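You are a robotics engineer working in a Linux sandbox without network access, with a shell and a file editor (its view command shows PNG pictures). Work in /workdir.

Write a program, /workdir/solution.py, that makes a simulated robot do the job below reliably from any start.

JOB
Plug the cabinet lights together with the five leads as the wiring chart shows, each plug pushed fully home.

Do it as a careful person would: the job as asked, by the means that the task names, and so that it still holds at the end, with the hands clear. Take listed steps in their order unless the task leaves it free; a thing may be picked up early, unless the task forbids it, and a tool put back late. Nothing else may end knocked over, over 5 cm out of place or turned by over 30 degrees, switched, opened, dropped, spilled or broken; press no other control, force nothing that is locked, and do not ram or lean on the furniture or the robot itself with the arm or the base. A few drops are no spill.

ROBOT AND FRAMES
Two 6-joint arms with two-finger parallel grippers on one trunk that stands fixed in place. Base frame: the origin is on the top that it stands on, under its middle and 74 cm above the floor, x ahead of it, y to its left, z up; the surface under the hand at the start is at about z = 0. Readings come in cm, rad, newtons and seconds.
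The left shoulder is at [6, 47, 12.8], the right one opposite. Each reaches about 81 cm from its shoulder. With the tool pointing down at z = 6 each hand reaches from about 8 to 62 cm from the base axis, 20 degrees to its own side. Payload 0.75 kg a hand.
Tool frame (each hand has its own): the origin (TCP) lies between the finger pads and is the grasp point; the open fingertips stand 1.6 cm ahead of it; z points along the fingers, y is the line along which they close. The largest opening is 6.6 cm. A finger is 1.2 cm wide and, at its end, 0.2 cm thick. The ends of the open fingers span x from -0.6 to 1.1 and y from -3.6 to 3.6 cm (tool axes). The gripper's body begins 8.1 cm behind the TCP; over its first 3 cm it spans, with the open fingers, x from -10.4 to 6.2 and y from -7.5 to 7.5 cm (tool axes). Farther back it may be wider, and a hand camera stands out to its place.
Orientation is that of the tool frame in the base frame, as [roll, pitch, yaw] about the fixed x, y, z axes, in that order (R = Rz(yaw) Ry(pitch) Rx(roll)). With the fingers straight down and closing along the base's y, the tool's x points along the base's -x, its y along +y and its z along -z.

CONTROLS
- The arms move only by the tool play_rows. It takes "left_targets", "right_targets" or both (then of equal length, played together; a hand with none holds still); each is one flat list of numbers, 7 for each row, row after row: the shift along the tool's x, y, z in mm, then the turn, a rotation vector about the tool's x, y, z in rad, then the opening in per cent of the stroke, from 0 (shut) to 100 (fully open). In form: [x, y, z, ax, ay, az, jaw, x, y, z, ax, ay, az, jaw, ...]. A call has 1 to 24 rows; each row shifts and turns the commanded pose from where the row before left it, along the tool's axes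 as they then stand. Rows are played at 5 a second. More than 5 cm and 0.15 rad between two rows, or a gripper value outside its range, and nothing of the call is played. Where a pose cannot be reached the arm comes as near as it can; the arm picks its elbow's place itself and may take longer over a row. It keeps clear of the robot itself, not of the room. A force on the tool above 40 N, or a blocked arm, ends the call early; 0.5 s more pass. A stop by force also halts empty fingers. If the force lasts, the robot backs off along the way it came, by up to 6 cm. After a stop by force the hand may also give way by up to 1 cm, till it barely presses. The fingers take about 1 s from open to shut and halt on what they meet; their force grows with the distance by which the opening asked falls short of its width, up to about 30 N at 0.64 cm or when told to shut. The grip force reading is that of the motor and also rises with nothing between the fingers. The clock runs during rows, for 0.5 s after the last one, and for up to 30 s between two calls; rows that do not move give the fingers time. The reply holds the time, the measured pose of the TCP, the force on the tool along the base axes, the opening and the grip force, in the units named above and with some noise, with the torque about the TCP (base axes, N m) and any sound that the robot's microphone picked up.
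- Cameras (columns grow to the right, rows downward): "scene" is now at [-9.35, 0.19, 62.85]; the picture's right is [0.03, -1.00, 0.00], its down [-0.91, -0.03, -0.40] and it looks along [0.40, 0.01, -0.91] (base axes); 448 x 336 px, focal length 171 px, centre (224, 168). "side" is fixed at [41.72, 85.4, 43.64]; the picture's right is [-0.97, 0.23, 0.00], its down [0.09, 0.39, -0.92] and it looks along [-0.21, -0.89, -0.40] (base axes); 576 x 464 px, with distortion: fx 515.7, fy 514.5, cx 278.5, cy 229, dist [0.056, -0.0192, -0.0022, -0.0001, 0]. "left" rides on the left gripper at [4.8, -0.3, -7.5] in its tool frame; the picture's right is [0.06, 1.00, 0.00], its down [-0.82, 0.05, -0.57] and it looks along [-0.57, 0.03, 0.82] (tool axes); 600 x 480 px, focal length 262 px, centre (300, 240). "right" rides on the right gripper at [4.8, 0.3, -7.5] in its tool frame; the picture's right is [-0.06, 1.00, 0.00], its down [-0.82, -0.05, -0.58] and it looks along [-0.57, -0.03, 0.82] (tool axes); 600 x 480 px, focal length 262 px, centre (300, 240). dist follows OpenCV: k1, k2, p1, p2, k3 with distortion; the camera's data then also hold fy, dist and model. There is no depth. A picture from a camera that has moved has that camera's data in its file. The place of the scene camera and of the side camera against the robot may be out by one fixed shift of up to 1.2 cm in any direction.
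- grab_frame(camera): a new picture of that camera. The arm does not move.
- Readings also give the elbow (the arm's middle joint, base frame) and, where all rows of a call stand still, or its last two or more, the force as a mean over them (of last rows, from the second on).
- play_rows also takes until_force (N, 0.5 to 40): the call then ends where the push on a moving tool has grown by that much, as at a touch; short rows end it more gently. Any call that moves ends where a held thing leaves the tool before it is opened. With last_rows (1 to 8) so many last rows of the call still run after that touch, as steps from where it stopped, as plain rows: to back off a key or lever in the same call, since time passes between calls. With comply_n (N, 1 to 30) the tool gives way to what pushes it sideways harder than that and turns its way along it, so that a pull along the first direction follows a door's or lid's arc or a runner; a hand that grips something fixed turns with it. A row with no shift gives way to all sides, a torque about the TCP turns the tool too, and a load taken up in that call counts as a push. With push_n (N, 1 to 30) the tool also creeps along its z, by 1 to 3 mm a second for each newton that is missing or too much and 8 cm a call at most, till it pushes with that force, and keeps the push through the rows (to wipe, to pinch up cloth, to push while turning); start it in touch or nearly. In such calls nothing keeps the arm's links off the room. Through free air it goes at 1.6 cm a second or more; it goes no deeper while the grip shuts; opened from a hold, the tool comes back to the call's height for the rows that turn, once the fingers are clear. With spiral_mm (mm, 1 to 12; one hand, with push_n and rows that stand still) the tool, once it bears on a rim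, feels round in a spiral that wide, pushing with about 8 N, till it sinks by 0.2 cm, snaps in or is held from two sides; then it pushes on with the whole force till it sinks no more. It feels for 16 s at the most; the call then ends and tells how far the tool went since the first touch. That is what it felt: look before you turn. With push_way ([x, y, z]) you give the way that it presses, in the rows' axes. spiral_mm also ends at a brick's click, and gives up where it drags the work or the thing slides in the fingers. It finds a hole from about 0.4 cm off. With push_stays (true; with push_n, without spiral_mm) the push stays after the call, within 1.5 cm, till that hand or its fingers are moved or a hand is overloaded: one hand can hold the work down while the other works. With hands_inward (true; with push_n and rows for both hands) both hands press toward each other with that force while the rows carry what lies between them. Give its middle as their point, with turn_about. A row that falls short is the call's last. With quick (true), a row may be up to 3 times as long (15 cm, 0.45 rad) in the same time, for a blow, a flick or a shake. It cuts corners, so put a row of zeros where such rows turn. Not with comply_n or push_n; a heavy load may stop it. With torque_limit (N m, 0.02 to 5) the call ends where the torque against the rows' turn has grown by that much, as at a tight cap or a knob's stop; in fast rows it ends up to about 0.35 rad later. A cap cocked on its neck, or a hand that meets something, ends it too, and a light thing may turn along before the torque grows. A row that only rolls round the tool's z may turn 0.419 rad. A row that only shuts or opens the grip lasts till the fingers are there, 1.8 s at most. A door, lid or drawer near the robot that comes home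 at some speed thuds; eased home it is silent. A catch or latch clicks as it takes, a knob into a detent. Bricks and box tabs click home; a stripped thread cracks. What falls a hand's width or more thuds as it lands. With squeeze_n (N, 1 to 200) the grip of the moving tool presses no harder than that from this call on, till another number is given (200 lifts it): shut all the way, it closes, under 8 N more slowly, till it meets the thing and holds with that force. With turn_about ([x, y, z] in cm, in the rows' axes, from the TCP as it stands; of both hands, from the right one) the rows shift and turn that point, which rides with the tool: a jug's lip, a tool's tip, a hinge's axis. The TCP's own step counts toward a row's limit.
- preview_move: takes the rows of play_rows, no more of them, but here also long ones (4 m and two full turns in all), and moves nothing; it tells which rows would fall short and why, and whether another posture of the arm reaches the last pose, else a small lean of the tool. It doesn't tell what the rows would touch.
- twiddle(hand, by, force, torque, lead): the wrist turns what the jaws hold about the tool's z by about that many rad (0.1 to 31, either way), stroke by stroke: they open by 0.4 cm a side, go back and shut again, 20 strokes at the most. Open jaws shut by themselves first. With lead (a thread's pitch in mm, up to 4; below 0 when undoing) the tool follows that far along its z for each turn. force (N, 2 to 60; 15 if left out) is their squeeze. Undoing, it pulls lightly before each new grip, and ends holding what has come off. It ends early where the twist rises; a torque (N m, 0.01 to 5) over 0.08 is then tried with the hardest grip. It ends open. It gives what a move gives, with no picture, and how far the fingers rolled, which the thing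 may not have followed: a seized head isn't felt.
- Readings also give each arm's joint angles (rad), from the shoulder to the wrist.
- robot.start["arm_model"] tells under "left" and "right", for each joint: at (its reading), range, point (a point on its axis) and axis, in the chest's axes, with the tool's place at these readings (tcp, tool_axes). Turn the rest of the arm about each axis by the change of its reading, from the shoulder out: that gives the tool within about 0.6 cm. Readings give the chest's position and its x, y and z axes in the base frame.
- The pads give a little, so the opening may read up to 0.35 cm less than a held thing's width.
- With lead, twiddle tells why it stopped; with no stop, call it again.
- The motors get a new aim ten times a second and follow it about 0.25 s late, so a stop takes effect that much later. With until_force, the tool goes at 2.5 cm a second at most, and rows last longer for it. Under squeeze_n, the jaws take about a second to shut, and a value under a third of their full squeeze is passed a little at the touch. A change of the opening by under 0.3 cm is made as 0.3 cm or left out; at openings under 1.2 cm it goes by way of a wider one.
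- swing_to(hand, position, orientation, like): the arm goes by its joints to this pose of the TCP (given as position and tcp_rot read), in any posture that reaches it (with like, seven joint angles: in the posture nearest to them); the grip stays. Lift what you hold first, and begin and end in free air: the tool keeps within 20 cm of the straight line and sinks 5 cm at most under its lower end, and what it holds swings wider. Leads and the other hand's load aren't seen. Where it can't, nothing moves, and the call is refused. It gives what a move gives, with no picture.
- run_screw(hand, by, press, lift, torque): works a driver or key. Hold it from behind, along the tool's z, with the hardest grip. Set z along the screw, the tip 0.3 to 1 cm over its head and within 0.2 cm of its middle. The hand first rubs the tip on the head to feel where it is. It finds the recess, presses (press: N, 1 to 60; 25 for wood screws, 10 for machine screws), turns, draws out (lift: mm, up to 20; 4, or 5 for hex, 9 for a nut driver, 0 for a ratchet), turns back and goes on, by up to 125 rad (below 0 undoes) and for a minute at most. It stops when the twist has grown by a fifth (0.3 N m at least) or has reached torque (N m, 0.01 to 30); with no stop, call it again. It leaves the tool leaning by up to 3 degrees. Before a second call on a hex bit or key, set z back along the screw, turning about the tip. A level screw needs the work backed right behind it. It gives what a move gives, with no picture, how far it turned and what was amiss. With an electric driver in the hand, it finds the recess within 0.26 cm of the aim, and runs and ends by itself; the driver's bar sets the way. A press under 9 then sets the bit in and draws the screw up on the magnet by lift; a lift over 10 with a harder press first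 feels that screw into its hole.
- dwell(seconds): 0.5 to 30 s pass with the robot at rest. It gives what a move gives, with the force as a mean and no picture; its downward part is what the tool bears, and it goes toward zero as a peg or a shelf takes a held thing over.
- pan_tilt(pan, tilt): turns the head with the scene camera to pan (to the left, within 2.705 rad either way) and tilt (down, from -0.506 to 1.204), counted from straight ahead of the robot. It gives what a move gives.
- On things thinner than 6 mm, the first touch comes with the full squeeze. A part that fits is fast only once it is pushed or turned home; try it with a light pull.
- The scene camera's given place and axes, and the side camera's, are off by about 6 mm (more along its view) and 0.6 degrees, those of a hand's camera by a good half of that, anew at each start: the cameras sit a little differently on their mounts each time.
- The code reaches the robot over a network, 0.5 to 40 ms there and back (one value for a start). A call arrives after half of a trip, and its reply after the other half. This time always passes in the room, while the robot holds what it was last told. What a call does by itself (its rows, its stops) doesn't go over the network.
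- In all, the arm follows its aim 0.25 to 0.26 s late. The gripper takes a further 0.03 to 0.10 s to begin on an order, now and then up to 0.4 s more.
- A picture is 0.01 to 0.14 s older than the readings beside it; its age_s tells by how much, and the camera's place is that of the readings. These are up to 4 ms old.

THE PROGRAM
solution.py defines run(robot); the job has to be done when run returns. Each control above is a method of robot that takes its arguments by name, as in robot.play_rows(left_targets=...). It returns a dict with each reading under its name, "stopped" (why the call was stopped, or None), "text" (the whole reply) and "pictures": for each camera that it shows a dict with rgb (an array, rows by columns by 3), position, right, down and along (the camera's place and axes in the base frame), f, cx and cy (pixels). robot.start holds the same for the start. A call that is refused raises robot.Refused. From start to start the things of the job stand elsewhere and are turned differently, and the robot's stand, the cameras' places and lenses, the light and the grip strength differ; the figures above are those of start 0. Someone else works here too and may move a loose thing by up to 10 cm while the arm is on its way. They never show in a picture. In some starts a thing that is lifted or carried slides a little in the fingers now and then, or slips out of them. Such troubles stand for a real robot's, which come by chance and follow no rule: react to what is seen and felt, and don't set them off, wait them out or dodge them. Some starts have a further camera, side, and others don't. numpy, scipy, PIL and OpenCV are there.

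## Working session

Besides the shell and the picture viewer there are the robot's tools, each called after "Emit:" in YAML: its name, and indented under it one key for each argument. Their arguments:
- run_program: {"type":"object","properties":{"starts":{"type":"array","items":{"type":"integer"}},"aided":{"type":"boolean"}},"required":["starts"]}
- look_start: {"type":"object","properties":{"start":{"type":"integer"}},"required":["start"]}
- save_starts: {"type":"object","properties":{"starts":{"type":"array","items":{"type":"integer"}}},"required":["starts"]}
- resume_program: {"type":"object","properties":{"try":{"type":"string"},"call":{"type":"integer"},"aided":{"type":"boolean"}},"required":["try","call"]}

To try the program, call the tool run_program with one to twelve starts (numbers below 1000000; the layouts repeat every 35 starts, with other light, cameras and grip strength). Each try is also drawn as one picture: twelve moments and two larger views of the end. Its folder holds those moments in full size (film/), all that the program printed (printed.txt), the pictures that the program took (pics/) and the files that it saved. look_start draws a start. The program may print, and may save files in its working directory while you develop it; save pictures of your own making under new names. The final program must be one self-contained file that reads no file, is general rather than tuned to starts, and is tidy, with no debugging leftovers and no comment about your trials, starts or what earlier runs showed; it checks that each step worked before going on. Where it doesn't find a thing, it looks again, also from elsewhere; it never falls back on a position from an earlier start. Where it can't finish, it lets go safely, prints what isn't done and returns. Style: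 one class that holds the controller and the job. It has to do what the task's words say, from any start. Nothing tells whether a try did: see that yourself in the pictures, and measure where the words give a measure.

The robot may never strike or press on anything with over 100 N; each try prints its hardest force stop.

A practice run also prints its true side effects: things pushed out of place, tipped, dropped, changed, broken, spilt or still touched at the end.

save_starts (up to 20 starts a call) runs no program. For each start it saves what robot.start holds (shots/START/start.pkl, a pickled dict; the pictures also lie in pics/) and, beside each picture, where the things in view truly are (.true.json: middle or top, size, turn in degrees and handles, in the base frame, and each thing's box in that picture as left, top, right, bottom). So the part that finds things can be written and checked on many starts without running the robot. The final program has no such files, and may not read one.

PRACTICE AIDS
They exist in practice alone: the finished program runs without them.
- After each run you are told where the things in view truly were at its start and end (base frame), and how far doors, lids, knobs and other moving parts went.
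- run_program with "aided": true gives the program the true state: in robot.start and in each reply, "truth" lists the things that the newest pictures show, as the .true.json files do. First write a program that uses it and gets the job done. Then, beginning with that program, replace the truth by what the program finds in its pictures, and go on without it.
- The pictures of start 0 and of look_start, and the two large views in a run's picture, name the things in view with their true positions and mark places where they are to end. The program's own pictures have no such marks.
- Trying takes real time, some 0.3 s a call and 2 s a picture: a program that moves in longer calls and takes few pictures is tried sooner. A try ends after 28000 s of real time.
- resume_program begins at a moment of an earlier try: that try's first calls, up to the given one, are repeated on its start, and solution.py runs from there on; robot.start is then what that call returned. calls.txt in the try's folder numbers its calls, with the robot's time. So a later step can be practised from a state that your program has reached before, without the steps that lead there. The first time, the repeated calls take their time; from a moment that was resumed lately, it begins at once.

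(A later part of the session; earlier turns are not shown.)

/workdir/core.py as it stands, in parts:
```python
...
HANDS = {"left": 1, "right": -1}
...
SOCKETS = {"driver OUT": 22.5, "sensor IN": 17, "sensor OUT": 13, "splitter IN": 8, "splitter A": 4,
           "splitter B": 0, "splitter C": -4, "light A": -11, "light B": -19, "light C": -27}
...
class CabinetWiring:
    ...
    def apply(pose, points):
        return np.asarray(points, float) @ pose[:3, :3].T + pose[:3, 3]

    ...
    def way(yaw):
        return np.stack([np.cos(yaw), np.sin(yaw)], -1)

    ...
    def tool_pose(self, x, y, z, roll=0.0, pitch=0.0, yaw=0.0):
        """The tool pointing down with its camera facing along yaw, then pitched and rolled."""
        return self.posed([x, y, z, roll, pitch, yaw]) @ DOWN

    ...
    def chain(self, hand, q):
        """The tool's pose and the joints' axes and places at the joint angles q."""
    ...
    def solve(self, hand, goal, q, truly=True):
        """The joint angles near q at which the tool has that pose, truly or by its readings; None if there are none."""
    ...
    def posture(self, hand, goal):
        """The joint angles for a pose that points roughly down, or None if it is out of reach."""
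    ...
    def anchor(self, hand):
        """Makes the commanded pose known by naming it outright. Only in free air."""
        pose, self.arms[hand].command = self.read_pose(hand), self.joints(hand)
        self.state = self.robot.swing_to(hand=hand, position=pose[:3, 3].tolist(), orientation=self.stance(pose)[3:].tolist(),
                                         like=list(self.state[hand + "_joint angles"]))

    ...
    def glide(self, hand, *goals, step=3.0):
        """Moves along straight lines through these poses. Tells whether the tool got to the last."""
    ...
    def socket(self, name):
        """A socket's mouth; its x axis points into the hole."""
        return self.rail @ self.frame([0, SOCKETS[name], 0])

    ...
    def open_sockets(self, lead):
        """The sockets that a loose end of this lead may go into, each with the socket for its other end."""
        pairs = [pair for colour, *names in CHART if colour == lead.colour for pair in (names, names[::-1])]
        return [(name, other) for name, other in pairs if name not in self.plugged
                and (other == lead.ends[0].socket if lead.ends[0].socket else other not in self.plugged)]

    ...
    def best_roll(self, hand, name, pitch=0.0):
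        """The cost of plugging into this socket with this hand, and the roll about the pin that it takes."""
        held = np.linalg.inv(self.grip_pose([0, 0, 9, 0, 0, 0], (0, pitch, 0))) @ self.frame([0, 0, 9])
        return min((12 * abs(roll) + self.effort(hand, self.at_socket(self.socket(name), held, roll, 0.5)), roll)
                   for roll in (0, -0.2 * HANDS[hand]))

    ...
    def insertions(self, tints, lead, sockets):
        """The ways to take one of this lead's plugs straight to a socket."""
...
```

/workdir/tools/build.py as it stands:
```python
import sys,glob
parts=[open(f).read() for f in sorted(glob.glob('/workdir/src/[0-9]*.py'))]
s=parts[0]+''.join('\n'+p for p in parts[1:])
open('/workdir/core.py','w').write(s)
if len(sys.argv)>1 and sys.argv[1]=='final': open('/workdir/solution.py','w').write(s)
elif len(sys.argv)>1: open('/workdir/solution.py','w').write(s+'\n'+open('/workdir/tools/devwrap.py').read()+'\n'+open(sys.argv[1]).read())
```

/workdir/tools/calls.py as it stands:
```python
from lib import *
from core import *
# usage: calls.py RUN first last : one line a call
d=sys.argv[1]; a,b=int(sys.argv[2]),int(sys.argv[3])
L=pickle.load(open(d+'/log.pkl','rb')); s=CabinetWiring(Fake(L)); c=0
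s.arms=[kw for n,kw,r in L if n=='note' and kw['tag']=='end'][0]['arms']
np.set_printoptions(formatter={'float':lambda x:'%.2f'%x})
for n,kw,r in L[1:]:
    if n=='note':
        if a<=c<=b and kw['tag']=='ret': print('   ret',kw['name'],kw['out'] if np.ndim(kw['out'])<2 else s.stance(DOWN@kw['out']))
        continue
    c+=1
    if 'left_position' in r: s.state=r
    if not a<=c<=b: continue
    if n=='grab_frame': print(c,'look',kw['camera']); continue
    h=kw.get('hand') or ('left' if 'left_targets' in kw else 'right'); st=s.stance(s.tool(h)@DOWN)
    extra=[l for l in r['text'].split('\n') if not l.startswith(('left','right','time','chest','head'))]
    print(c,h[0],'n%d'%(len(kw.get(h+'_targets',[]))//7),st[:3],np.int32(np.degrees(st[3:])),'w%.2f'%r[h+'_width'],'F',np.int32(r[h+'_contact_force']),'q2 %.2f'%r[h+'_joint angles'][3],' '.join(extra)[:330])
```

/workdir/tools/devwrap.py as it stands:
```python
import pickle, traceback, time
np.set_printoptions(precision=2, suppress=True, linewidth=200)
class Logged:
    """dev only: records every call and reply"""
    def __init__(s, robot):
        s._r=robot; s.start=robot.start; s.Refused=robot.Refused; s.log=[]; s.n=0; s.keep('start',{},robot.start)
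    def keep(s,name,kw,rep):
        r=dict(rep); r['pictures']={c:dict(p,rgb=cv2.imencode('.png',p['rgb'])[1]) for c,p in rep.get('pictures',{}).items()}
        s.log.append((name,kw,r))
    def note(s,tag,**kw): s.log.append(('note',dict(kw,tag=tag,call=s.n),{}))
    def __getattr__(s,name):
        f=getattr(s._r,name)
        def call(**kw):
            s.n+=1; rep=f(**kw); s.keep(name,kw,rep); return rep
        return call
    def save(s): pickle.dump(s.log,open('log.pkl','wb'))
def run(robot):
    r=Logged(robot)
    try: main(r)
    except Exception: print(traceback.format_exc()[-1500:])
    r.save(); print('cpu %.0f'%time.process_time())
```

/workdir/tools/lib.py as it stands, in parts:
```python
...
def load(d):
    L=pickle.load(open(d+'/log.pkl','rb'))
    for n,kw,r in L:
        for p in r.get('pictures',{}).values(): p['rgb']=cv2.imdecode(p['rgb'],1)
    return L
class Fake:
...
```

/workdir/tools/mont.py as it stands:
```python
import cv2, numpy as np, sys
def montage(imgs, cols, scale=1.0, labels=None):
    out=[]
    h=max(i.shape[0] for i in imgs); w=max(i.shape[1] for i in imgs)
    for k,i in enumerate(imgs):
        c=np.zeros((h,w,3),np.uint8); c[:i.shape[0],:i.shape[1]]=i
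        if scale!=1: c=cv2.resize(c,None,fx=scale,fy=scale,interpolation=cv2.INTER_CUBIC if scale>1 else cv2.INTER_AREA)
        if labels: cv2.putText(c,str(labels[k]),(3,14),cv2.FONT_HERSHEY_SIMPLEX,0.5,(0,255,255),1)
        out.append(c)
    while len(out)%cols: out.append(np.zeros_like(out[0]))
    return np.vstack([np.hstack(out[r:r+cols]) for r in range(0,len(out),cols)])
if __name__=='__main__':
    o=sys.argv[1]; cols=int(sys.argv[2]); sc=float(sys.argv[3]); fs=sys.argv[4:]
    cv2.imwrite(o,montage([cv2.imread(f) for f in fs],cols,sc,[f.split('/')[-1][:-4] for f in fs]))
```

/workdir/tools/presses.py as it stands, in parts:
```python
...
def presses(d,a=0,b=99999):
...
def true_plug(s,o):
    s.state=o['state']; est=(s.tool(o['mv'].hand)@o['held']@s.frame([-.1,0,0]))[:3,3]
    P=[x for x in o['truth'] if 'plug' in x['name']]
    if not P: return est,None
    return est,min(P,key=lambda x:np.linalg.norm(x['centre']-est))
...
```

View /workdir/tmp/a.png

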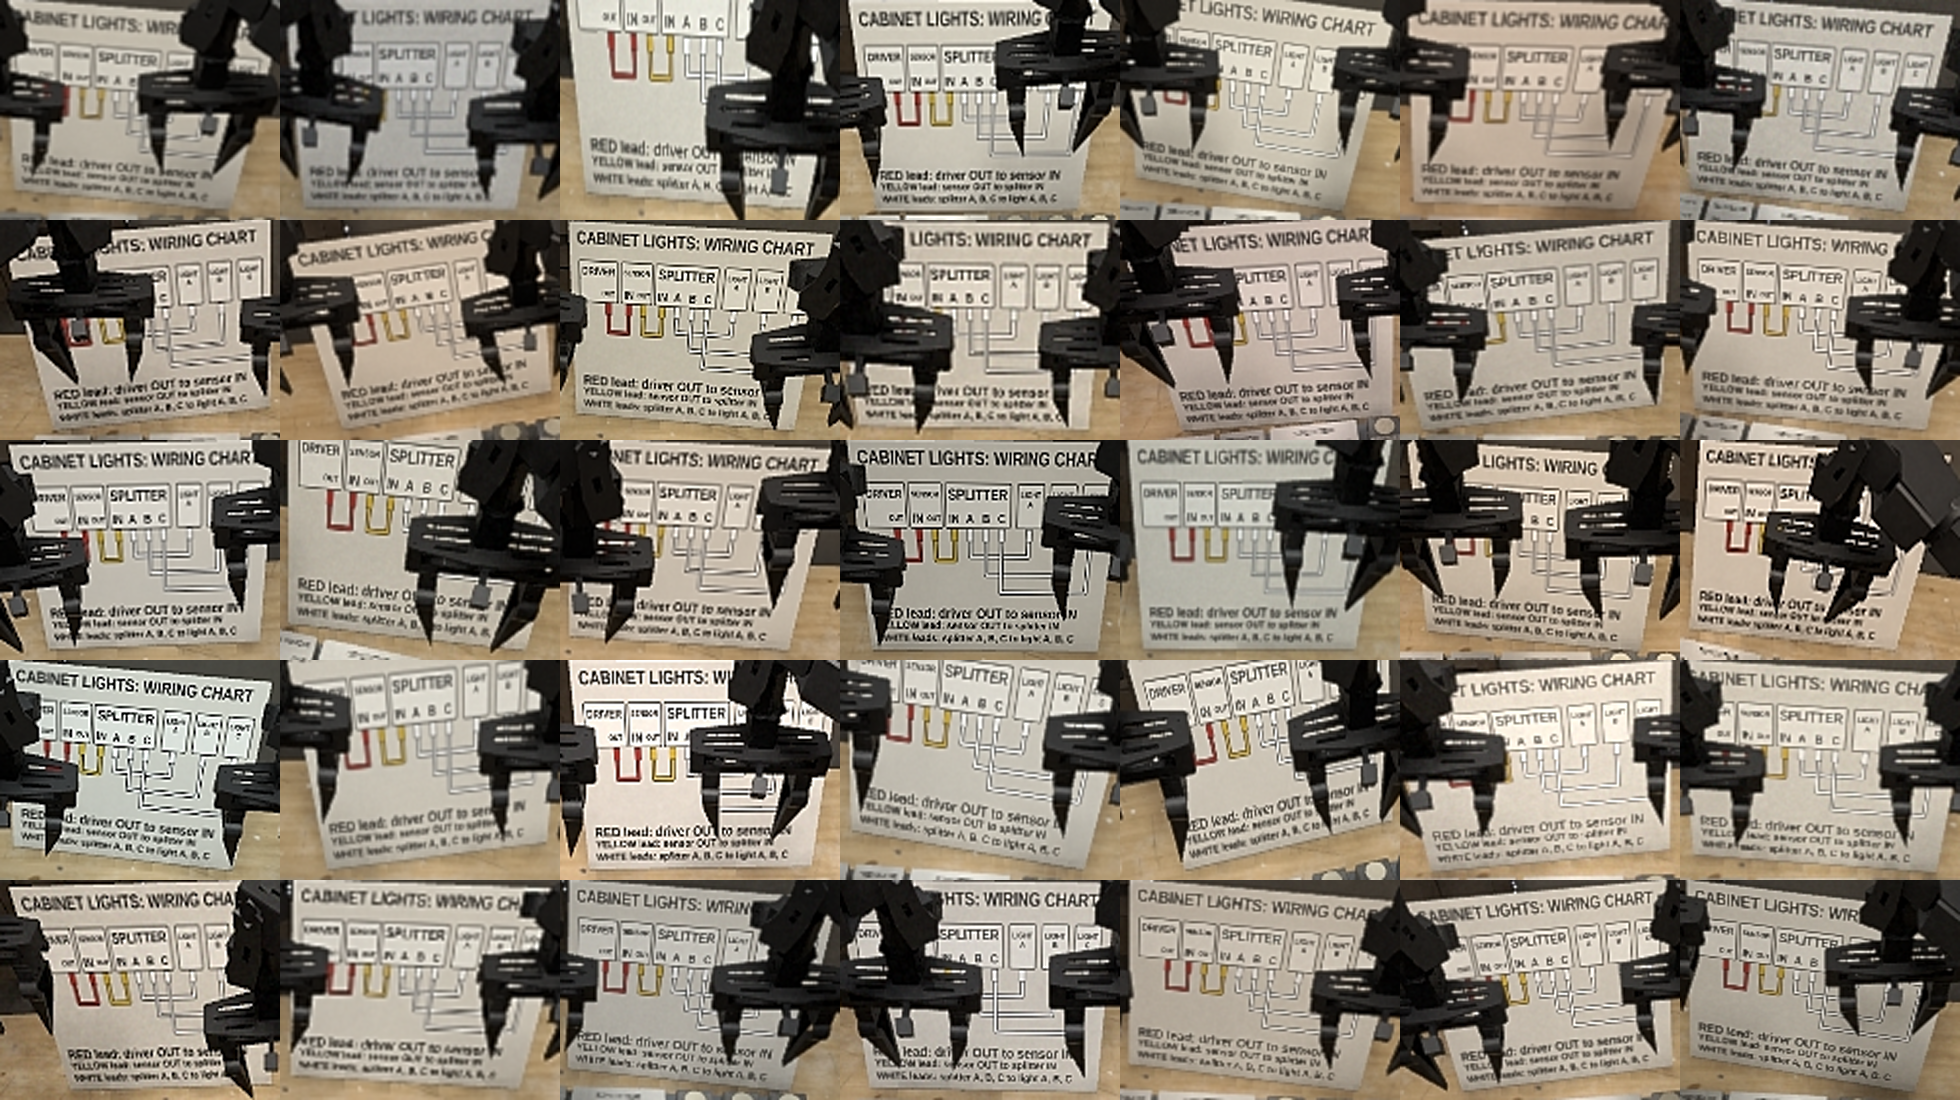

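```bash
cd /workdir && ./py tools/rep.py 0 runs/015_start[2-8] | sed 's/STOP\[stopped in row \([0-9]*\) (\(left\|right\) hand): the /STOP[/g' | cut -c1-200
```

```text
== runs/015_start2
cal 0.15 
c57 [w2:2 w2:2 w2:3 y2:1 r2:0] r w (30,-15,-90°) $1 >lig B P(22N 0.97) 
c116 [w2:-1 w2:-0 w2:7 y2:-1 r2:-2] l w (30,19,70°) $-2 >spl B high STOP[arm wa] P(22N 0.96) 
c174 [w2:-1 w2:-1 y2:-2 r2:-2] r w (28,-2,-90°) $0 >lig A STOP[arm w] P(22N 1.01) 
c234 [w2:-0 w2:7 y2:-1 r2:-2] l w (28,28,75°) $-4 >spl A P(18N 0.84) 
c294 [w2:-0 y2:-1 r2:-2] l w (16,13,85°) $2 >spl C P(20N 0.92) 
c356 [w2:9 y2:-1 r2:-2] r w (6,-24,-115°) $-4 >lig C CLASP-FAIL(c371) 
c398 [w2:6 y2:-2 r2:-3] r w (6,-24,-115°) $1 >lig C P(15N 0.87) 
c461 [y2:4 r2:-2] l r (22,16,-90°) $3 >senIN P(18N 0.89) 
c520 [y2:1 r2:6] l r (23,41,85°) $-2 >driUT lean(0, -0.25, 0.0) CLASP-FAIL(c534) 
c560 [y2:2 r2:4] l r (22,41,85°) $3 >driUT lean(0, -0.25, 0.0) CLASP-FAIL(c568) 
c593 [y2:2 r2:3] l y (14,2,135°) $5 >senUT CLASP-FAIL(c608) 
c635 [y2:2 r2:4] l r (22,41,85°) $8 >driUT lean(0, -0.25, 0.0) CLASP-FAIL(c643) 
c662 [y2:0 r1:32] l y (14,2,135°) $10 >senUT 
c685 [y2:0 r1:32] r y (25,-21,-90°) $15 >SHIFT along 0 turn 0 to [25.  0.] 
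c719 [y1:32 r1:32] l y (17,5,135°) $9 >splIN 
c743 [y1:32 r2:9] l r (23,42,85°) $13 >driUT lean(0, -0.25, 0.0) 
== runs/015_start3
cal 0.15 
c57 [w2:3 w2:4 w2:4 y2:4 r2:0] r w (29,-19,-90°) $1 >lig B P(22N 0.94) 
c115 [w2:1 w2:1 w2:10 y2:2 r2:-3] l w (28,14,70°) $-4 >spl B P(15N 0.80) 
c170 [w2:1 w2:5 y2:3 r2:-3] r w (22,1,95°) $1 >spl C P(20N 0.93) 
c229 [w2:2 w2:7 y2:3 r2:-3] r w (24,-34,-70°) $-5 >lig C P(18N 0.94) 
c289 [w2:1 y2:3 r2:-2] l r (20,40,95°) $4 >driUT lean(0, -0.25, 0.0) z0.86 p1 CLASP-FAIL(c296) 
c315 [w1:26 y2:1 r1:28] l y (14,-4,95°) $9 >senUT lean(0, 0, -0.2) 
c336 [w1:26 y2:4 r1:28] l r (23,13,-85°) $11 >senIN high 
c357 [w1:26 y2:3 r1:28] r w (17,-12,-105°) $11 >lig A lean(0, 0, 0.2) high P(15N 0.82) 
c408 [w2:13 y2:4 r1:28] l w (25,20,85°) $-4 >spl A 
c428 [w2:11 y2:2 r1:28] l w (25,20,85°) $1 >spl A 
c449 [w2:22 y2:4 r1:28] r y (17,-29,-85°) $11 >splIN roll STOP[arm w] P(18N 0.50 MISS) STOP[force] 
c506 [w2:8 y1:22 r1:28] l w (26,22,80°) $-4 >spl A 
c526 [w2:7 y1:23 r1:28] l w (26,22,80°) $1 >spl A 
c552 [w2:7 y2:2 r2:1] l y (26,7,-5°) $2 >splIN CLASP-FAIL(c561) 
c586 [w2:7 y2:-2 r2:-3] l y (2,16,145°) $2 >senUT 
c617 [w2:7 y2:-1 r2:-3] l w (26,22,80°) $6 >spl A 
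== runs/015_start4
cal 0.16 
c57 [w2:4 w2:4 w2:4 y2:4 r2:1] r w (15,3,-105°) $3 >lig A lean(0, 0, -0.2) P(10N 0.72) 
c116 [w2:0 w2:1 w2:10 y2:-0 r2:-2] l w (28,20,90°) $2 >spl A lean(-0.35, 0, 0.0) STOP[arm wa] P(20N 0.66) 
c175 [w2:0 w2:1 y2:0 r2:-3] r w (28,-22,-90°) $4 >lig B lean(0.2, 0, 0.0) P(18N 0.75) 
c231 [w2:-0 w2:6 y2:-0 r2:-3] l w (25,16,95°) $-4 >spl B STOP[arm wa] P(20N 0.67) 
c289 [w2:0 y2:-0 r2:-3] r w (23,-35,-105°) $8 >lig C P(12N 0.80) 
c347 [w2:7 y2:0 r2:-2] l r (9,7,-85°) $10 >senIN P(25N 0.85) 
c411 [w2:4 y2:0 r2:8] l r (8,31,130°) $2 >driUT lean(-0.35, 0, 0.0) CLASP-FAIL(c428) 
c455 [w2:4 y2:0 r2:5] l r (8,32,130°) $7 >driUT lean(-0.35, 0, 0.0) CLASP-FAIL(c472) 
c499 [w2:4 y2:0 r2:4] l r (8,32,130°) $12 >driUT lean(-0.35, 0, 0.0) CLASP-FAIL(c516) 
c543 [w2:4 y2:1 r2:4] r y (20,-11,110°) $13 >splIN roll STOP[arm w] P(18N 0.77) 
c600 [w2:5 y2:9 r2:4] l y (14,-8,-100°) $-4 >senUT CLASP-FAIL(c611) 
c637 [w2:5 y2:7 r2:4] l y (14,-8,-100°) $1 >senUT P(25N 0.81) 
c699 [w2:5 r2:4] l r (9,32,130°) $16 >SHIFT along 4 turn 0 to [13. 21.] 
c745 [w2:5 r2:5] l r (6,26,150°) $-4 >driUT P(22N 0.74) 
c811 [w2:5] r w (28,7,85°) $19 >SHIFT along 12 turn 0 to [ 13. -18.] CARRY-FAIL(c824) SHIFT-FAIL(c829) 
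c856 [w2:14] r w (23,-16,-60°) $-5 >spl C insp None 
== runs/015_start5
cal 0.13 
c57 [w2:3 w2:3 w2:5 y2:2 r2:0] r w (24,-23,-100°) $1 >lig B P(15N 0.73) 
c115 [w2:1 w2:5 w2:7 y2:0 r2:-2] l w (28,10,80°) $0 >spl B lean(-0.2, 0, 0.0) STOP[arm wa] P(18N 0.28 MISS) STOP[force ] 
c177 [w2:1 w2:1 w2:8 y2:1 r2:-3] r w (24,-4,15°) $-5 >spl B STOP[arm w] P(22N 0.57 MISS) STOP[force] 
c243 [w2:0 w2:0 w2:7 y2:-0 r2:-2] r w (22,-4,15°) $-2 >spl B high z1.28 p-2 STOP[arm w] P(22N 0.59 MISS) STOP[held ] 
c310 [w2:0 w2:0 w2:15 y2:0 r2:-3] r w (29,-5,10°) $-4 >spl B lean(0, 0, -0.2) z3.28 p-3 P(10N 0.06 MISS) STOP[arm w] P(22N 0.81) 
c387 [w2:-0 w2:0 y2:0 r2:-2] l r (13,21,85°) $2 >driUT P(12N 0.65) 
c442 [w2:0 w2:1 y2:0 r2:4] l r (11,2,-115°) $-4 >senIN P(10N 0.74) 
c499 [w2:1 w2:1 y2:-0] r y (23,-13,80°) $3 >splIN P(12N 0.88) 
c553 [w2:1 w2:2 y2:7] r y (16,-15,-90°) $-1 >senUT roll STOP[arm w] P(15N 0.35 MISS) STOP[arm w] P(15N 0.38 MISS) STOP[arm w] P(15N 0.39 MISS) STOP[arm w] P(15N 0.40 MISS) P(10N -0.05 MISS) STOP[arm w
c693 [w2:2 w2:2 y2:7] l y (21,8,45°) $-5 >senUT z0.93 p13 P(18N 0.80) 
c753 [w2:1 w2:3] l w (30,32,75°) $4 >spl A P(15N 0.65) 
c813 [w2:2 w2:7] r w (20,-13,-30°) $-5 >lig A P(15N 0.89) 
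c868 [w2:2] r w (27,-37,-85°) $13 >lig C lean(0.2, 0, 0.0) P(28N 0.56 MISS) STOP[force] P(22N 1.48 MISS) STOP[force] P(22N 1.53 MISS) STOP[force] P(25N 1.34 MISS) STOP[force] P(28N 1.44 MISS) STOP[for
c1040 [w2:5] r w (19,-34,-15°) $9 >lig C z0.84 p-5 P(10N 0.06 MISS) P(10N 0.05 MISS) P(10N 0.07 MISS) P(10N 0.07 MISS) P(10N 0.08 MISS) P(10N 0.07 MISS) 
c1170 [w2:4] r w (20,-33,0°) $9 >lig C z0.99 p-6 P(10N -0.01 MISS) P(10N 0.01 MISS) P(10N -0.01 MISS) P(10N 0.02 MISS) P(10N 0.01 MISS) P(10N 0.03 MISS) 
c1299 [w2:0] r w (20,-33,0°) $13 >lig C P(12N 0.36 MISS) P(10N -0.17 MISS) P(10N -0.17 MISS) P(10N -0.11 MISS) P(10N -0.12 MISS) P(10N -0.12 MISS) 
== runs/015_start6
cal 0.16 
c57 [w2:2 w2:2 w2:3 y2:3 r2:0] r w (31,-16,-85°) $1 >lig B P(22N 0.85) 
c118 [w2:-1 w2:1 w2:8 y2:2 r2:-2] l w (30,15,80°) $-5 >spl B P(15N 0.76) 
c177 [w2:-1 w2:-0 y2:1 r2:-3] l w (16,8,75°) $0 >spl A P(15N 0.78) 
c234 [w2:-1 w2:6 y2:-0 r2:1] r w (8,-23,-120°) $-4 >lig A STOP[arm w] P(25N 0.83) 
c299 [w2:-1 y2:2 r2:-2] r w (27,6,-95°) $2 >lig C P(28N 0.62 MISS) P(15N 0.18 MISS) P(12N 0.33 MISS) P(10N 0.06 MISS) P(10N 0.05 MISS) P(28N 0.53 MISS) 
c448 [w2:3 y2:3 r2:-2] r w (26,-26,-5°) $1 >lig C P(18N 1.02) 
c505 [w2:9 y2:3 r2:-2] r w (23,5,70°) $-5 >spl C z0.80 p0 STOP[arm w] P(20N 0.87) 
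c567 [y2:3 r2:-2] l r (10,22,95°) $3 >driUT lean(0, 0, -0.2) P(18N 0.62) 
c627 [y2:3 r2:7] l r (15,8,-120°) $-4 >senIN P(18N 0.81) 
c686 [y2:3] r y (28,-33,-85°) $14 >SHIFT along 0 turn 0 to [16.  0.] 
c731 [y2:6] l y (16,-1,75°) $11 >splIN P(12N 0.79) 
c787 [y2:15] r y (29,-12,-45°) $18 >SHIFT along 0 turn 3 to [16.  0.] CLASP-FAIL(c801) SHIFT-FAIL(c801) 
c827 [y2:11] r y (29,-12,-50°) $19 >SHIFT along 0 turn 3 to [16.  0.] SHIFT-FAIL(c833) 
c859 [y2:11] r y (29,-12,-50°) $27 >SHIFT along 0 turn 3 to [16.  0.] SHIFT-FAIL(c865) 
c891 [y2:12] l y (29,-12,-50°) $29 >SHIFT along 8 turn 0 to [25. 15.] STOP[force ] CARRY-FAIL(c904) SHIFT-FAIL(c909) 
c935 [y2:10] l y (23,-9,-80°) $-2 >senUT lean(0, -0.25, 0.0) CLASP-FAIL(c949) 
== runs/015_start7
cal 0.13 
c57 [w2:2 w2:2 w2:4 y2:1 r2:1] l r (21,23,90°) $2 >driUT STOP[force ] P(28N 0.67 MISS) STOP[held t] 
c126 [w2:-2 w2:-1 w2:1 y2:-2 r2:10] r w (24,-3,-85°) $3 >lig A STOP[arm w] P(25N 0.89) 
c186 [w2:-2 w2:-1 w2:9 y2:-2 r2:7] l w (19,22,95°) $-4 >spl A P(10N 0.88) 
c241 [w2:-2 w2:-1 y2:-2 r2:11] l r (33,22,5°) $4 >driUT z3.49 p1 STOP[force ] P(22N 1.16 MISS) STOP[force ] P(28N 0.97 MISS) STOP[force ] P(25N 1.03 MISS) STOP[force ] P(22N 0.90 MISS) STOP[force ] P(
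c408 [w2:-2 w2:-1 y2:-2 r2:2] l r (25,26,50°) $2 >driUT STOP[force ] P(28N 0.75 MISS) STOP[force ] P(28N 0.77 MISS) P(10N 0.28 MISS) P(10N -0.00 MISS) P(28N 0.75 MISS) 
c546 [w2:-2 w2:-1 y2:-2 r2:2] l r (27,26,40°) $2 >driUT P(18N 0.82) 
c605 [w2:-2 w2:-1 y2:-2 r2:9] l r (20,4,-130°) $-1 >senIN high P(12N 0.74) 
c666 [w2:-2 w2:1 y2:-2] r w (33,-23,-85°) $4 >lig C lean(0.2, 0, 0.0) P(28N 0.62 MISS) P(10N 0.26 MISS) P(15N 0.50 MISS) P(10N 0.25 MISS) P(25N 1.08) 
c795 [w2:-2 w2:8 y2:-1] l w (13,10,100°) $13 >SHIFT along 0 turn 3 to [19. 12.] 
c838 [w2:2 w2:5 y2:-1] l w (19,12,75°) $13 >SHIFT along 0 turn 0 to [19. 18.] 
c882 [w2:2 w2:5 y2:-1] l w (19,18,80°) $13 >SHIFT along 0 turn 0 to [19. 24.] 
c925 [w2:2 w2:5 y2:-1] l w (19,24,80°) $13 >SHIFT along 0 turn 0 to [25. 24.] 
c966 [w2:3 w2:5 y2:-1] l w (25,24,70°) $13 >SHIFT along 0 turn 0 to [19. 24.] 
c1007 [w2:2 w2:5 y2:-1] l w (19,24,80°) $13 >SHIFT along 0 turn 0 to [25. 24.] 
c1050 [w2:3 w2:5 y2:-1] r w (13,-14,-105°) $14 >SHIFT along 0 turn 3 to [ 22. -24.] 
c1093 [w2:4 w2:7 y2:-1] r w (22,-24,-90°) $13 >SHIFT along 0 turn 0 to [ 22. -30.] 
== runs/015_start8
cal 0.13 
c57 [w2:2 w2:2 w2:3 y2:7 r2:1] r w (29,-21,-90°) $1 >lig B P(10N 0.87) 
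c110 [w2:-0 w2:0 w2:8 y2:5 r2:-3] l w (28,14,75°) $-5 >spl B P(18N 0.95) 
c169 [w2:-0 w2:0 y2:4 r2:-2] r w (24,-6,-95°) $0 >lig A P(10N 0.79) 
c222 [w2:-0 w2:8 y2:6 r2:-2] l w (26,23,75°) $-4 >spl A P(18N 0.90) 
c281 [w2:1 y2:5 r2:-3] r w (28,-35,-75°) $1 >lig C P(18N 0.88) 
c338 [w2:7 y2:5 r2:-3] r w (20,5,95°) $-1 >spl C high P(18N 1.02) 
c399 [y1:26 r2:-3] l r (8,24,95°) $4 >driUT lean(0, 0, -0.2) P(20N 0.88) 
c458 [y1:26 r2:8] l r (14,7,-120°) $-4 >senIN P(15N 0.93) 
c519 [y1:26] r y (23,-31,-70°) $11 >splIN roll STOP[arm w] P(18N 0.63) 
c578 [y2:6] l y (10,-1,-170°) $13 >SHIFT along 0 turn 3 to [16.  9.] 
c621 [y2:8] l y (14,10,140°) $-4 >senUT P(25N 0.83) 
```

```bash
cd /workdir && ./py tools/calls.py runs/015_start2 520 536 | cut -c1-420; ./py tools/calls.py runs/015_start5 160 172 | cut -c1-520
```

```text
520 look right
521 r n5 [25.99 -39.90 26.11] [0 0 0] w6.55 F [1 1 0] q2 1.91 stops so far: 2
522 l n13 [28.70 42.32 9.64] [  0 -13  85] w6.59 F [0 0 2] q2 2.34 stops so far: 2
523 look left
524 l n4 [22.59 41.08 8.54] [  0 -13  85] w6.59 F [3 0 0] q2 2.51 stops so far: 2
525 look left
   ret inspect [22.48 40.90 0.61 0.09 0.00 1.47]
526 l n5 [22.36 40.60 4.79] [  0 -13  84] w2.18 F [1 1 1] q2 2.58 stops so far: 2
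527 l n2 [22.33 40.61 4.66] [  0 -13  84] w2.18 F [1 0 2] q2 2.58 stops so far: 2
   ret settle 0.837233813010131
528 l n7 [22.36 40.53 2.50] [  0 -13  84] w2.18 F [1 0 2] q2 2.62 stops so far: 2
529 l n2 [22.30 40.57 2.42] [  0 -13  84] w2.18 F [0 0 1] q2 2.62 stops so far: 2
530 l n2 [22.32 40.65 2.34] [  0 -14  84] w2.18 F [0 0 1] q2 2.62 stops so far: 2
531 l n2 [22.31 40.71 2.34] [  0 -14  84] w2.18 F [0 0 0] q2 2.62 stops so far: 2
   ret settle 0.5383619109706593
532 l n2 [22.30 40.74 2.32] [  0 -14  84] w2.18 F [0 0 0] q2 2.62 stops so far: 2
533 l n5 [22.24 40.02 5.48] [  0 -13  85] w2.18 F [ 0  1 -2] q2 2.56 stops so far: 2
534 l n4 [22.33 39.89 10.06] [  0 -13  85] w2.18 F [ 0  0 -3] q2 2.46 stops so far: 2
   ret clasp False
   ret take_plug None
   ret connect False
535 l n3 [22.38 39.82 12.60] [  0 -13  85] w2.18 F [-1  0 -2] q2 2.40 stops so far: 2
536 l n16 [32.01 8.77 20.33] [0 0 0] w6.59 F [-3  6 -1] q2 1.15 stops so far: 2
160 look left
161 l n3 [21.79 30.90 20.41] [-1  0  0] w6.59 F [ 1 -3  2] q2 2.10 stops so far: 2, the hardest at 40 N
162 look left
163 l n4 [31.69 31.13 20.30] [0 0 0] w6.59 F [-3  1  0] q2 1.87 stops so far: 2, the hardest at 40 N
164 look left
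165 l n5 [25.95 40.01 26.15] [0 0 0] w6.59 F [ 2 -2  1] q2 1.93 stops so far: 2, the hardest at 40 N
166 r n10 [31.64 -9.09 19.80] [0 0 0] w6.59 F [-4 -6 -3] q2 1.18 stops so far: 2, the hardest at 40 N
167 look right
168 r n4 [21.64 -8.99 19.90] [0 0 0] w6.59 F [3 5 1] q2 1.42 stops so far: 2, the hardest at 40 N
169 look right
170 r n3 [16.73 -9.06 19.89] [ 0 15  0] w6.59 F [0 1 1] q2 1.45 stops so far: 2, the hardest at 40 N
171 look right
172 r n6 [16.86 -28.94 19.97] [ 0 14  0] w6.59 F [2 3 1] q2 2.07 stops so far: 2, the hardest at 40 N
```

```bash
cd /workdir && cat > tmp/d1.py <<'E'
from lib import *
from core import *
def at_plan(d,call):
    L=pickle.load(open('runs/'+d+'/log.pkl','rb')); s=CabinetWiring(Fake(L))
    kw=[kw for n,kw,r in L if n=='note' and kw['tag']=='plan' and kw['call']==call][0]
    s.arms=pickle.loads(kw['arms']); s.rail=kw['rail']; s.plugged=kw['plugged']; s.leads=kw['leads']; s.setbacks=kw['setbacks']
    return s,np.float32(cv2.imdecode(kw['tints'],1))/255,kw
if __name__=='__main__':
    s,t,kw=at_plan('015_start7',882)
    print(s.plugged)
    sockets={(h,n):s.best_roll(h,n) for h in HANDS for n in SOCKETS if n not in s.plugged}; print(sockets)
    for l in s.leads:
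        print(l.colour,[(e.at,e.socket) for e in l.ends],s.open_sockets(l))
        for m in s.insertions(t,l,sockets): print('  ',m.cost,m.hand,m.socket,m.lean)
E
./py tmp/d1.py
```

```text
{'light A', 'splitter A', 'driver OUT', 'light C', 'sensor IN'}
{('left', 'sensor OUT'): (0, 0), ('left', 'splitter IN'): (0, 0), ('left', 'splitter B'): (0, 0), ('left', 'splitter C'): (np.float64(1.167355678363188), 0), ('left', 'light B'): (inf, -0.2), ('right', 'sensor OUT'): (inf, 0), ('right', 'splitter IN'): (inf, 0), ('right', 'splitter B'): (np.float64(0.09068375332891421), 0), ('right', 'splitter C'): (0, 0), ('right', 'light B'): (0, 0)}
white [(array([ 10.6, -21.4]), None), (array([19.2, 18.2]), None)] [('splitter B', 'light B'), ('light B', 'splitter B')]
   23.013437690443272 right splitter B (0, 0, -0.2)
   17.76743484220886 right light B (0, 0, -0.2)
   16.69664142435914 left splitter B (0, 0, 0.0)
   inf left light B (0, 0, 0.0)
white [(array([ 34.26, -26.18]), 'light C'), (array([31.2,  6.5]), None)] [('splitter C', 'light C')]
yellow [(array([ 36.8, -38.7]), None), (array([ 26.5, -14.2]), None)] [('sensor OUT', 'splitter IN'), ('splitter IN', 'sensor OUT')]
   inf right sensor OUT (0, 0, 0.0)
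   inf right splitter IN (0, 0, 0.0)
   inf right sensor OUT (0, 0, 0.0)
   inf right splitter IN (0, 0, 0.0)
```

```bash
cd /workdir && cat > tmp/d2.py <<'E'
from lib import *
import re,collections
C=collections.Counter(); ex={}
for d in sorted(glob.glob('runs/015*')):
    L=pickle.load(open(d+'/log.pkl','rb')); c=0
    for n,kw,r in L[1:]:
        if n=='note': continue
        c+=1
        for l in r.get('text','').split('\n'):
            if re.match(r'(left|right)_|time|chest|head pan|stops so far',l): continue
            k=re.sub(r'[-\d.]+','#',l)[:260]; C[k]+=1; ex[k]=(d[-1],c,l)
for k,n in C.most_common(): print(n,ex[k][:2],ex[k][2][:420])
E
./py tmp/d2.py | head -50
```

```text
2895 ('8', 622) right joints allow a turn about the tool's z of: [2.793, -3.316]
2823 ('8', 662) left joints allow a turn about the tool's z of: [3.316, -2.618]
2317 ('8', 657) taken
72 ('8', 654) heard: snap
14 ('8', 547) stopped in row 1 (right hand): the arm was blocked; the commanded pose is now the measured one
12 ('7', 461) stopped in row 1 (left hand): the force on the tool passed its limit at 40 N (the readings are from after the stop); the commanded pose is now the measured one
7 ('5', 142) stopped in row 1 (left hand): the arm was blocked; the commanded pose is now the measured one
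7 ('5', 1006) stopped in row 1 (right hand): the force on the tool passed its limit at 40 N (the readings are from after the stop); the commanded pose is now the measured one
5 ('3', 294) left hand out of reach, approached as far as the arm can: row 1 (row 1: the arm would meet the robot's body; short by 0.6 cm and 0.0 rad)
1 ('1', 887) left hand out of reach, approached as far as the arm can: row 1 (row 1: the arm can't take that pose from this posture; short by 0.0 cm and 0.07 rad)
1 ('5', 208) stopped in row 1 (right hand): the arm was blocked (hand on something outside); the commanded pose is now the measured one
1 ('5', 280) stopped in row 6 (right hand): the held thing left the tool; the commanded pose is now the measured one
1 ('7', 96) stopped in row 5 (left hand): the held thing left the tool; the commanded pose is now the measured one
```

```bash
cd /workdir && cat > tools/exp3.py <<'E'
def main(r):
    s=CabinetWiring(r); h='left'; s.anchor(h); out=[]
    s.glide(h,s.tool_pose(28,30,12))
    start=s.chain(h,s.arms[h].command)[0]; sh=s.arms[h].points[0]
    def rows(a,b):
        st=np.linalg.inv(a)@b
        return [*(10*st[:3,3]),*Rotation.from_matrix(st[:3,:3]).as_rotvec(),100]
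    for bear in (-25,-80):
      for rad in (14,16,18,20,22):
        for yaw in (0,60,110,150,-60,-110,-150):
            for pitch in (0,-.25,.25):
                b=np.radians(bear); p=sh[:2]+rad*s.way(b); y=b+np.radians(yaw)
                mid=s.tool_pose(*(sh[:2]+26*s.way(b)),12,0,0,b+np.radians(yaw)/2)
                a=s.tool_pose(*p,8.5,0,pitch,y); g=s.tool_pose(*p,1.8,0,pitch,y)
                t=r.preview_move(left_targets=[float(v) for v in rows(start,mid)+rows(mid,a)+rows(a,g)])['text']
                q=s.solve(h,g,[-b,.3,1.4,0,1.4,-np.radians(-yaw)])
                out.append((bear,rad,yaw,pitch,t,q,s.posture(h,g) is not None))
    r.note('prev',out=out); print(out[0][4]); print(s.arms[h].limits, s.state['time'])
E
python3 tools/build.py tools/exp3.py
```

```text
(no output)
```

Emit:
run_program:
  starts: [0]

```text
start 0: the program ran to its end; ended at 12 s after 212 calls; force stops 0; side effects: none; picture: runs/016_start0/film.png
truly, at the start (base frame, cm): red lead middle [17.3, 19.4, 0.3]; red plug middle [12.0, 31.3, 0.6], turned -55.0 degrees; red plug middle [22.7, 7.4, 0.6], turned -80.0 degrees; yellow lead middle [15.0, -19.7, 0.3]; yellow plug middle [13.0, -6.8, 0.6], turned -70.0 degrees; yellow plug middle [17.5, -32.5, 0.6], turned -75.0 degrees; white lead middle [16.2, -7.6, 0.3]; white plug middle [18.5, 12.2, 0.6], turned -93.0 degrees; white plug middle [9.6, -26.2, 0.6], turned -118.0 degrees; white lead middle [24.1, 21.1, 0.2]; white plug middle [24.4, 41.1, 0.6], turned -88.0 degrees; white plug middle [23.8, 1.0, 0.6], turned -89.0 degrees; white lead middle [30.2, -0.2, 0.2]; white plug middle [30.6, 19.9, 0.6], turned -88.0 degrees; white plug middle [29.7, -20.3, 0.6], turned -94.0 degrees; wiring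 chart middle [58.2, -3.7, 13.3], turned -96.0 degrees
truly, at the end (base frame, cm): red lead middle [17.3, 19.4, 0.3]; red plug middle [12.0, 31.3, 0.6], turned -55.0 degrees; red plug middle [22.7, 7.4, 0.6], turned -80.0 degrees; yellow lead middle [15.0, -19.7, 0.3]; yellow plug middle [13.0, -6.8, 0.6], turned -70.0 degrees; yellow plug middle [17.5, -32.5, 0.6], turned -75.0 degrees; white lead middle [16.2, -7.6, 0.3]; white plug middle [18.5, 12.2, 0.6], turned -93.0 degrees; white plug middle [9.6, -26.2, 0.6], turned -118.0 degrees; white lead middle [24.1, 21.1, 0.2]; white plug middle [24.4, 41.1, 0.6], turned -88.0 degrees; white plug middle [23.8, 1.0, 0.6], turned -89.0 degrees; white lead middle [30.2, -0.2, 0.2]; white plug middle [30.6, 19.9, 0.6], turned -88.0 degrees; white plug middle [29.7, -20.3, 0.6], turned -94.0 degrees; wiring chart middle [58.2, -3.7, 13.3], turned -96.0 degrees
every row is in reach
[[-3.05  3.05]
 [-1.82  1.22]
 [ 0.03  3.11]
 [-3.05  3.05]
 [-1.83  2.2 ]
 [-3.05  3.05]] 3.2
cpu 1
```

```bash
cd /workdir && cat > tmp/d3.py <<'E'
from lib import *
L=pickle.load(open('runs/016_start0/log.pkl','rb'))
out=[kw for n,kw,r in L if n=='note'][0]['out']
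import itertools
for (b,rad),g in itertools.groupby(out,key=lambda o:o[:2]):
    print(b,rad,' '.join('%s%s%s'%('.' if 'every' in o[4] else 'B' if 'body' in o[4] else 'X', '%.2f'%o[5][2] if o[5] is not None else 'None','' if o[6] else '-') for o in g))
print(set(o[4][:300] for o in out if 'every' not in o[4]).pop())
E
./py tmp/d3.py
```

```text
-25 14 .2.78- B2.93- .2.64 B2.78- B2.84- B2.70- B2.78- B2.72- B2.82- B2.78- B2.66 B2.90- B2.78- B2.84- B2.70- B2.78- B2.72- B2.82- B2.78- .2.66 B2.90-
-25 16 .2.72- B2.88- .2.57 B2.72- B2.79- B2.64 B2.72- B2.66- B2.76- B2.72- .2.59 B2.85- B2.72- B2.79- B2.64 B2.72- B2.66- B2.76- .2.72- .2.59 B2.85-
-25 18 .2.66- B2.82- .2.51 B2.66- B2.73- .2.58 B2.66- .2.60 B2.70- .2.66- .2.53 .2.79- B2.66- B2.73- .2.58 B2.66- .2.60 B2.70- .2.66- .2.53 B2.79-
-25 20 .2.60 .2.76- .2.44 .2.60 .2.67- .2.51 .2.60 .2.53 .2.64 .2.60 .2.46 .2.74- .2.60 .2.67- .2.51 .2.60 .2.53 .2.64 .2.60 .2.46 .2.74-
-25 22 .2.53 .2.70- .2.37 .2.53 .2.61 .2.44 .2.53 .2.47 .2.58 .2.53 .2.39 .2.67- .2.53 .2.61 .2.44 .2.53 .2.47 .2.58 .2.53 .2.39 .2.67-
-80 14 .2.78- B2.93- .2.64 B2.78- B2.84- B2.70- B2.78- B2.72- B2.82- B2.78- B2.66 B2.90- B2.78- B2.84- B2.70- B2.78- B2.72- B2.82- B2.78- B2.66 B2.90-
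-80 16 .2.72- B2.88- .2.57 B2.72- B2.79- B2.64 B2.72- B2.66- B2.76- .2.72- .2.59 B2.85- B2.72- B2.79- B2.64 B2.72- B2.66- B2.76- .2.72- .2.59 B2.85-
-80 18 .2.66- B2.82- .2.51 .2.66- B2.73- .2.58 .2.66- .2.60 B2.70- .2.66- .2.53 .2.79- .2.66- B2.73- .2.58 .2.66- .2.60 B2.70- .2.66- .2.53 B2.79-
-80 20 .2.60 .2.76- .2.44 .2.60 .2.67- .2.51 .2.60 .2.53 .2.64 .2.60 .2.46 .2.74- .2.60 .2.67- .2.51 .2.60 .2.53 .2.64 .2.60 .2.46 B2.74-
-80 22 .2.53 .2.70- .2.37 .2.53 .2.61 .2.44 .2.53 .2.47 .2.58 .2.53 .2.39 .2.67- .2.53 .2.61 .2.44 .2.53 .2.47 .2.58 .2.53 .2.39 .2.67-
left hand would fall short: row 3 (row 3: the arm would meet the robot's body; short by 6.0 cm and 0.0 rad; no clear posture reaches the last pose from here; it does with the tool turned by [0.175, 0.192, 0.052] rad about the base axes)
```

```bash
cd /workdir && cat > tmp/d4.py <<'E'
from presses import *
np.set_printoptions(formatter={'float':lambda x:'%.2f'%x})
for st in (1,3,5,6,7):
    s,O=presses('runs/015_start%d'%st)
    rows=[]
    for o in O:
        if not o['press']: continue
        est,P=true_plug(s,o); loc=s.apply(np.linalg.inv(s.socket(o['mv'].socket)),P['centre'])
        rows.append((o,loc,P))
    good=np.array([l for o,l,P in rows if o['press'][1]]); m=np.median(good,0)
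    print(st,'home',m,good.std(0))
    for o,l,P in rows:
        if not o['press'][1] and l[0]-m[0]>-.62: print('  ',o['call'],o['mv'].socket,l-m,'tilt',P['tilt'],' '.join('%.0f'%(100*q['depth']) for q in o['press'][0]))
E
./py tmp/d4.py
```

```text
1 home [-1.42 -0.32 -0.03] [0.18 0.00 0.05]
   257 splitter A [-0.39 0.11 -0.20] tilt 95 -13 -13 -12 13 15 15 18 24 28
3 home [-1.36 1.01 -0.14] [0.26 0.05 0.04]
5 home [-1.58 0.31 -0.06] [0.12 0.00 0.05]
   144 splitter B [-0.21 -0.00 0.10] tilt 88 -10 -1 5 15 19 20 23 28
   210 splitter B [-0.11 -0.00 0.00] tilt 89 6 13 20 28 31 40 43 48 54 57
   277 splitter B [-0.21 -0.00 0.00] tilt 90 10 19 24 33 40 43 49 53 56 59
   580 sensor OUT [-0.52 -0.00 0.00] tilt 89 -9 5 11 20 29 31 35
   597 sensor OUT [-0.52 -0.00 0.00] tilt 89 -7 6 16 17 25 34 38
   614 sensor OUT [-0.52 -0.10 0.00] tilt 89 -5 6 15 20 28 31 39
   631 sensor OUT [-0.42 -0.00 -0.10] tilt 93 -0 -0 -0 23 30 34 40
   662 sensor OUT [-0.52 -0.10 0.00] tilt 89 -0 2 9 14 27 32 35
   904 light C [0.02 -0.00 0.20] tilt 84 2 15 19 23 25 28 33 35 37 43 56 56
   924 light C [0.12 -0.30 0.10] tilt 39 -50 -33 -14 9 24 103 147 147 148 148
   944 light C [0.12 -0.20 0.10] tilt 36 26 55 82 121 123 124 137 153 153 153
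   965 light C [-0.08 -0.20 -0.40] tilt 35 32 72 103 134 133 133 134 134 134 134 134
   987 light C [-0.08 -0.00 -0.20] tilt 34 30 61 94 131 132 134 143 143 143 144 144 144
   1008 light C [-0.08 -0.40 -0.20] tilt 33 21 58 100 131 142 142 141 142 142 142 142
   1082 light C [-0.58 -0.01 -0.20] tilt 81 4 4 5 5 5
   1096 light C [-0.58 -0.01 0.00] tilt 81 6 6 6 7 7
   1110 light C [-0.58 -0.01 -0.30] tilt 81 7 7 7 7 7
   1124 light C [-0.58 0.19 -0.20] tilt 80 7 7 7 7 8
   1138 light C [-0.58 -0.21 -0.10] tilt 80 6 6 7 7 7
   1327 light C [-0.18 -0.00 0.20] tilt 85 13 22 31 34 35 36
   1355 light C [-0.58 0.09 0.00] tilt 73 -17 -17 -16 -17 -17
   1369 light C [-0.58 0.09 -0.40] tilt 73 -14 -14 -13 -11 -11
   1383 light C [-0.58 0.39 -0.20] tilt 73 -13 -12 -12 -12 -12
   1397 light C [-0.58 -0.11 -0.20] tilt 73 -12 -12 -11 -11 -12
6 home [-1.58 -0.09 0.06] [0.03 0.00 0.00]
   335 light C [-0.34 -0.00 0.20] tilt 84 11 19 29 36 43 46 48 50 53 54 56 62
   416 light C [-0.34 -0.00 0.20] tilt 83 7 8 9 16 35 39 38 40 46 49 51 53
7 home [-1.38 -0.31 0.05] [0.25 0.04 0.05]
   93 driver OUT [0.03 0.00 -0.10] tilt 90 19 20 33 38 43 44 49 67 68 68 67 67
   273 driver OUT [-0.17 0.00 -0.20] tilt 46 -17 -12 -11 13 14 19 100 116 116 116
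   295 driver OUT [-0.37 0.11 -0.70] tilt 42 19 68 84 84 94 98 98 98 98 98 98 97
   316 driver OUT [-0.37 0.21 -0.50] tilt 40 19 66 98 99 103 104 104 103 103 103 103
   336 driver OUT [-0.47 0.11 -0.80] tilt 40 26 59 96 96 95 95 95 91 90 90
   356 driver OUT [-0.36 0.51 -0.60] tilt 41 32 61 103 104 103 103 103 104 101 101
   376 driver OUT [-0.47 -0.09 -0.70] tilt 40 31 83 98 98 98 97 97 97 97 96
   441 driver OUT [0.03 0.00 0.00] tilt 88 16 25 39 41 47 51 66 76 76 76 76 75
   463 driver OUT [0.03 0.00 0.00] tilt 87 13 25 32 37 44 48 54 78 77 77 77 77
   477 driver OUT [-0.47 0.01 0.20] tilt 81 13 24 26 27 28
   513 driver OUT [0.03 0.10 0.00] tilt 86 0 2 13 29 31 37 40 44 44 50 52 75
```

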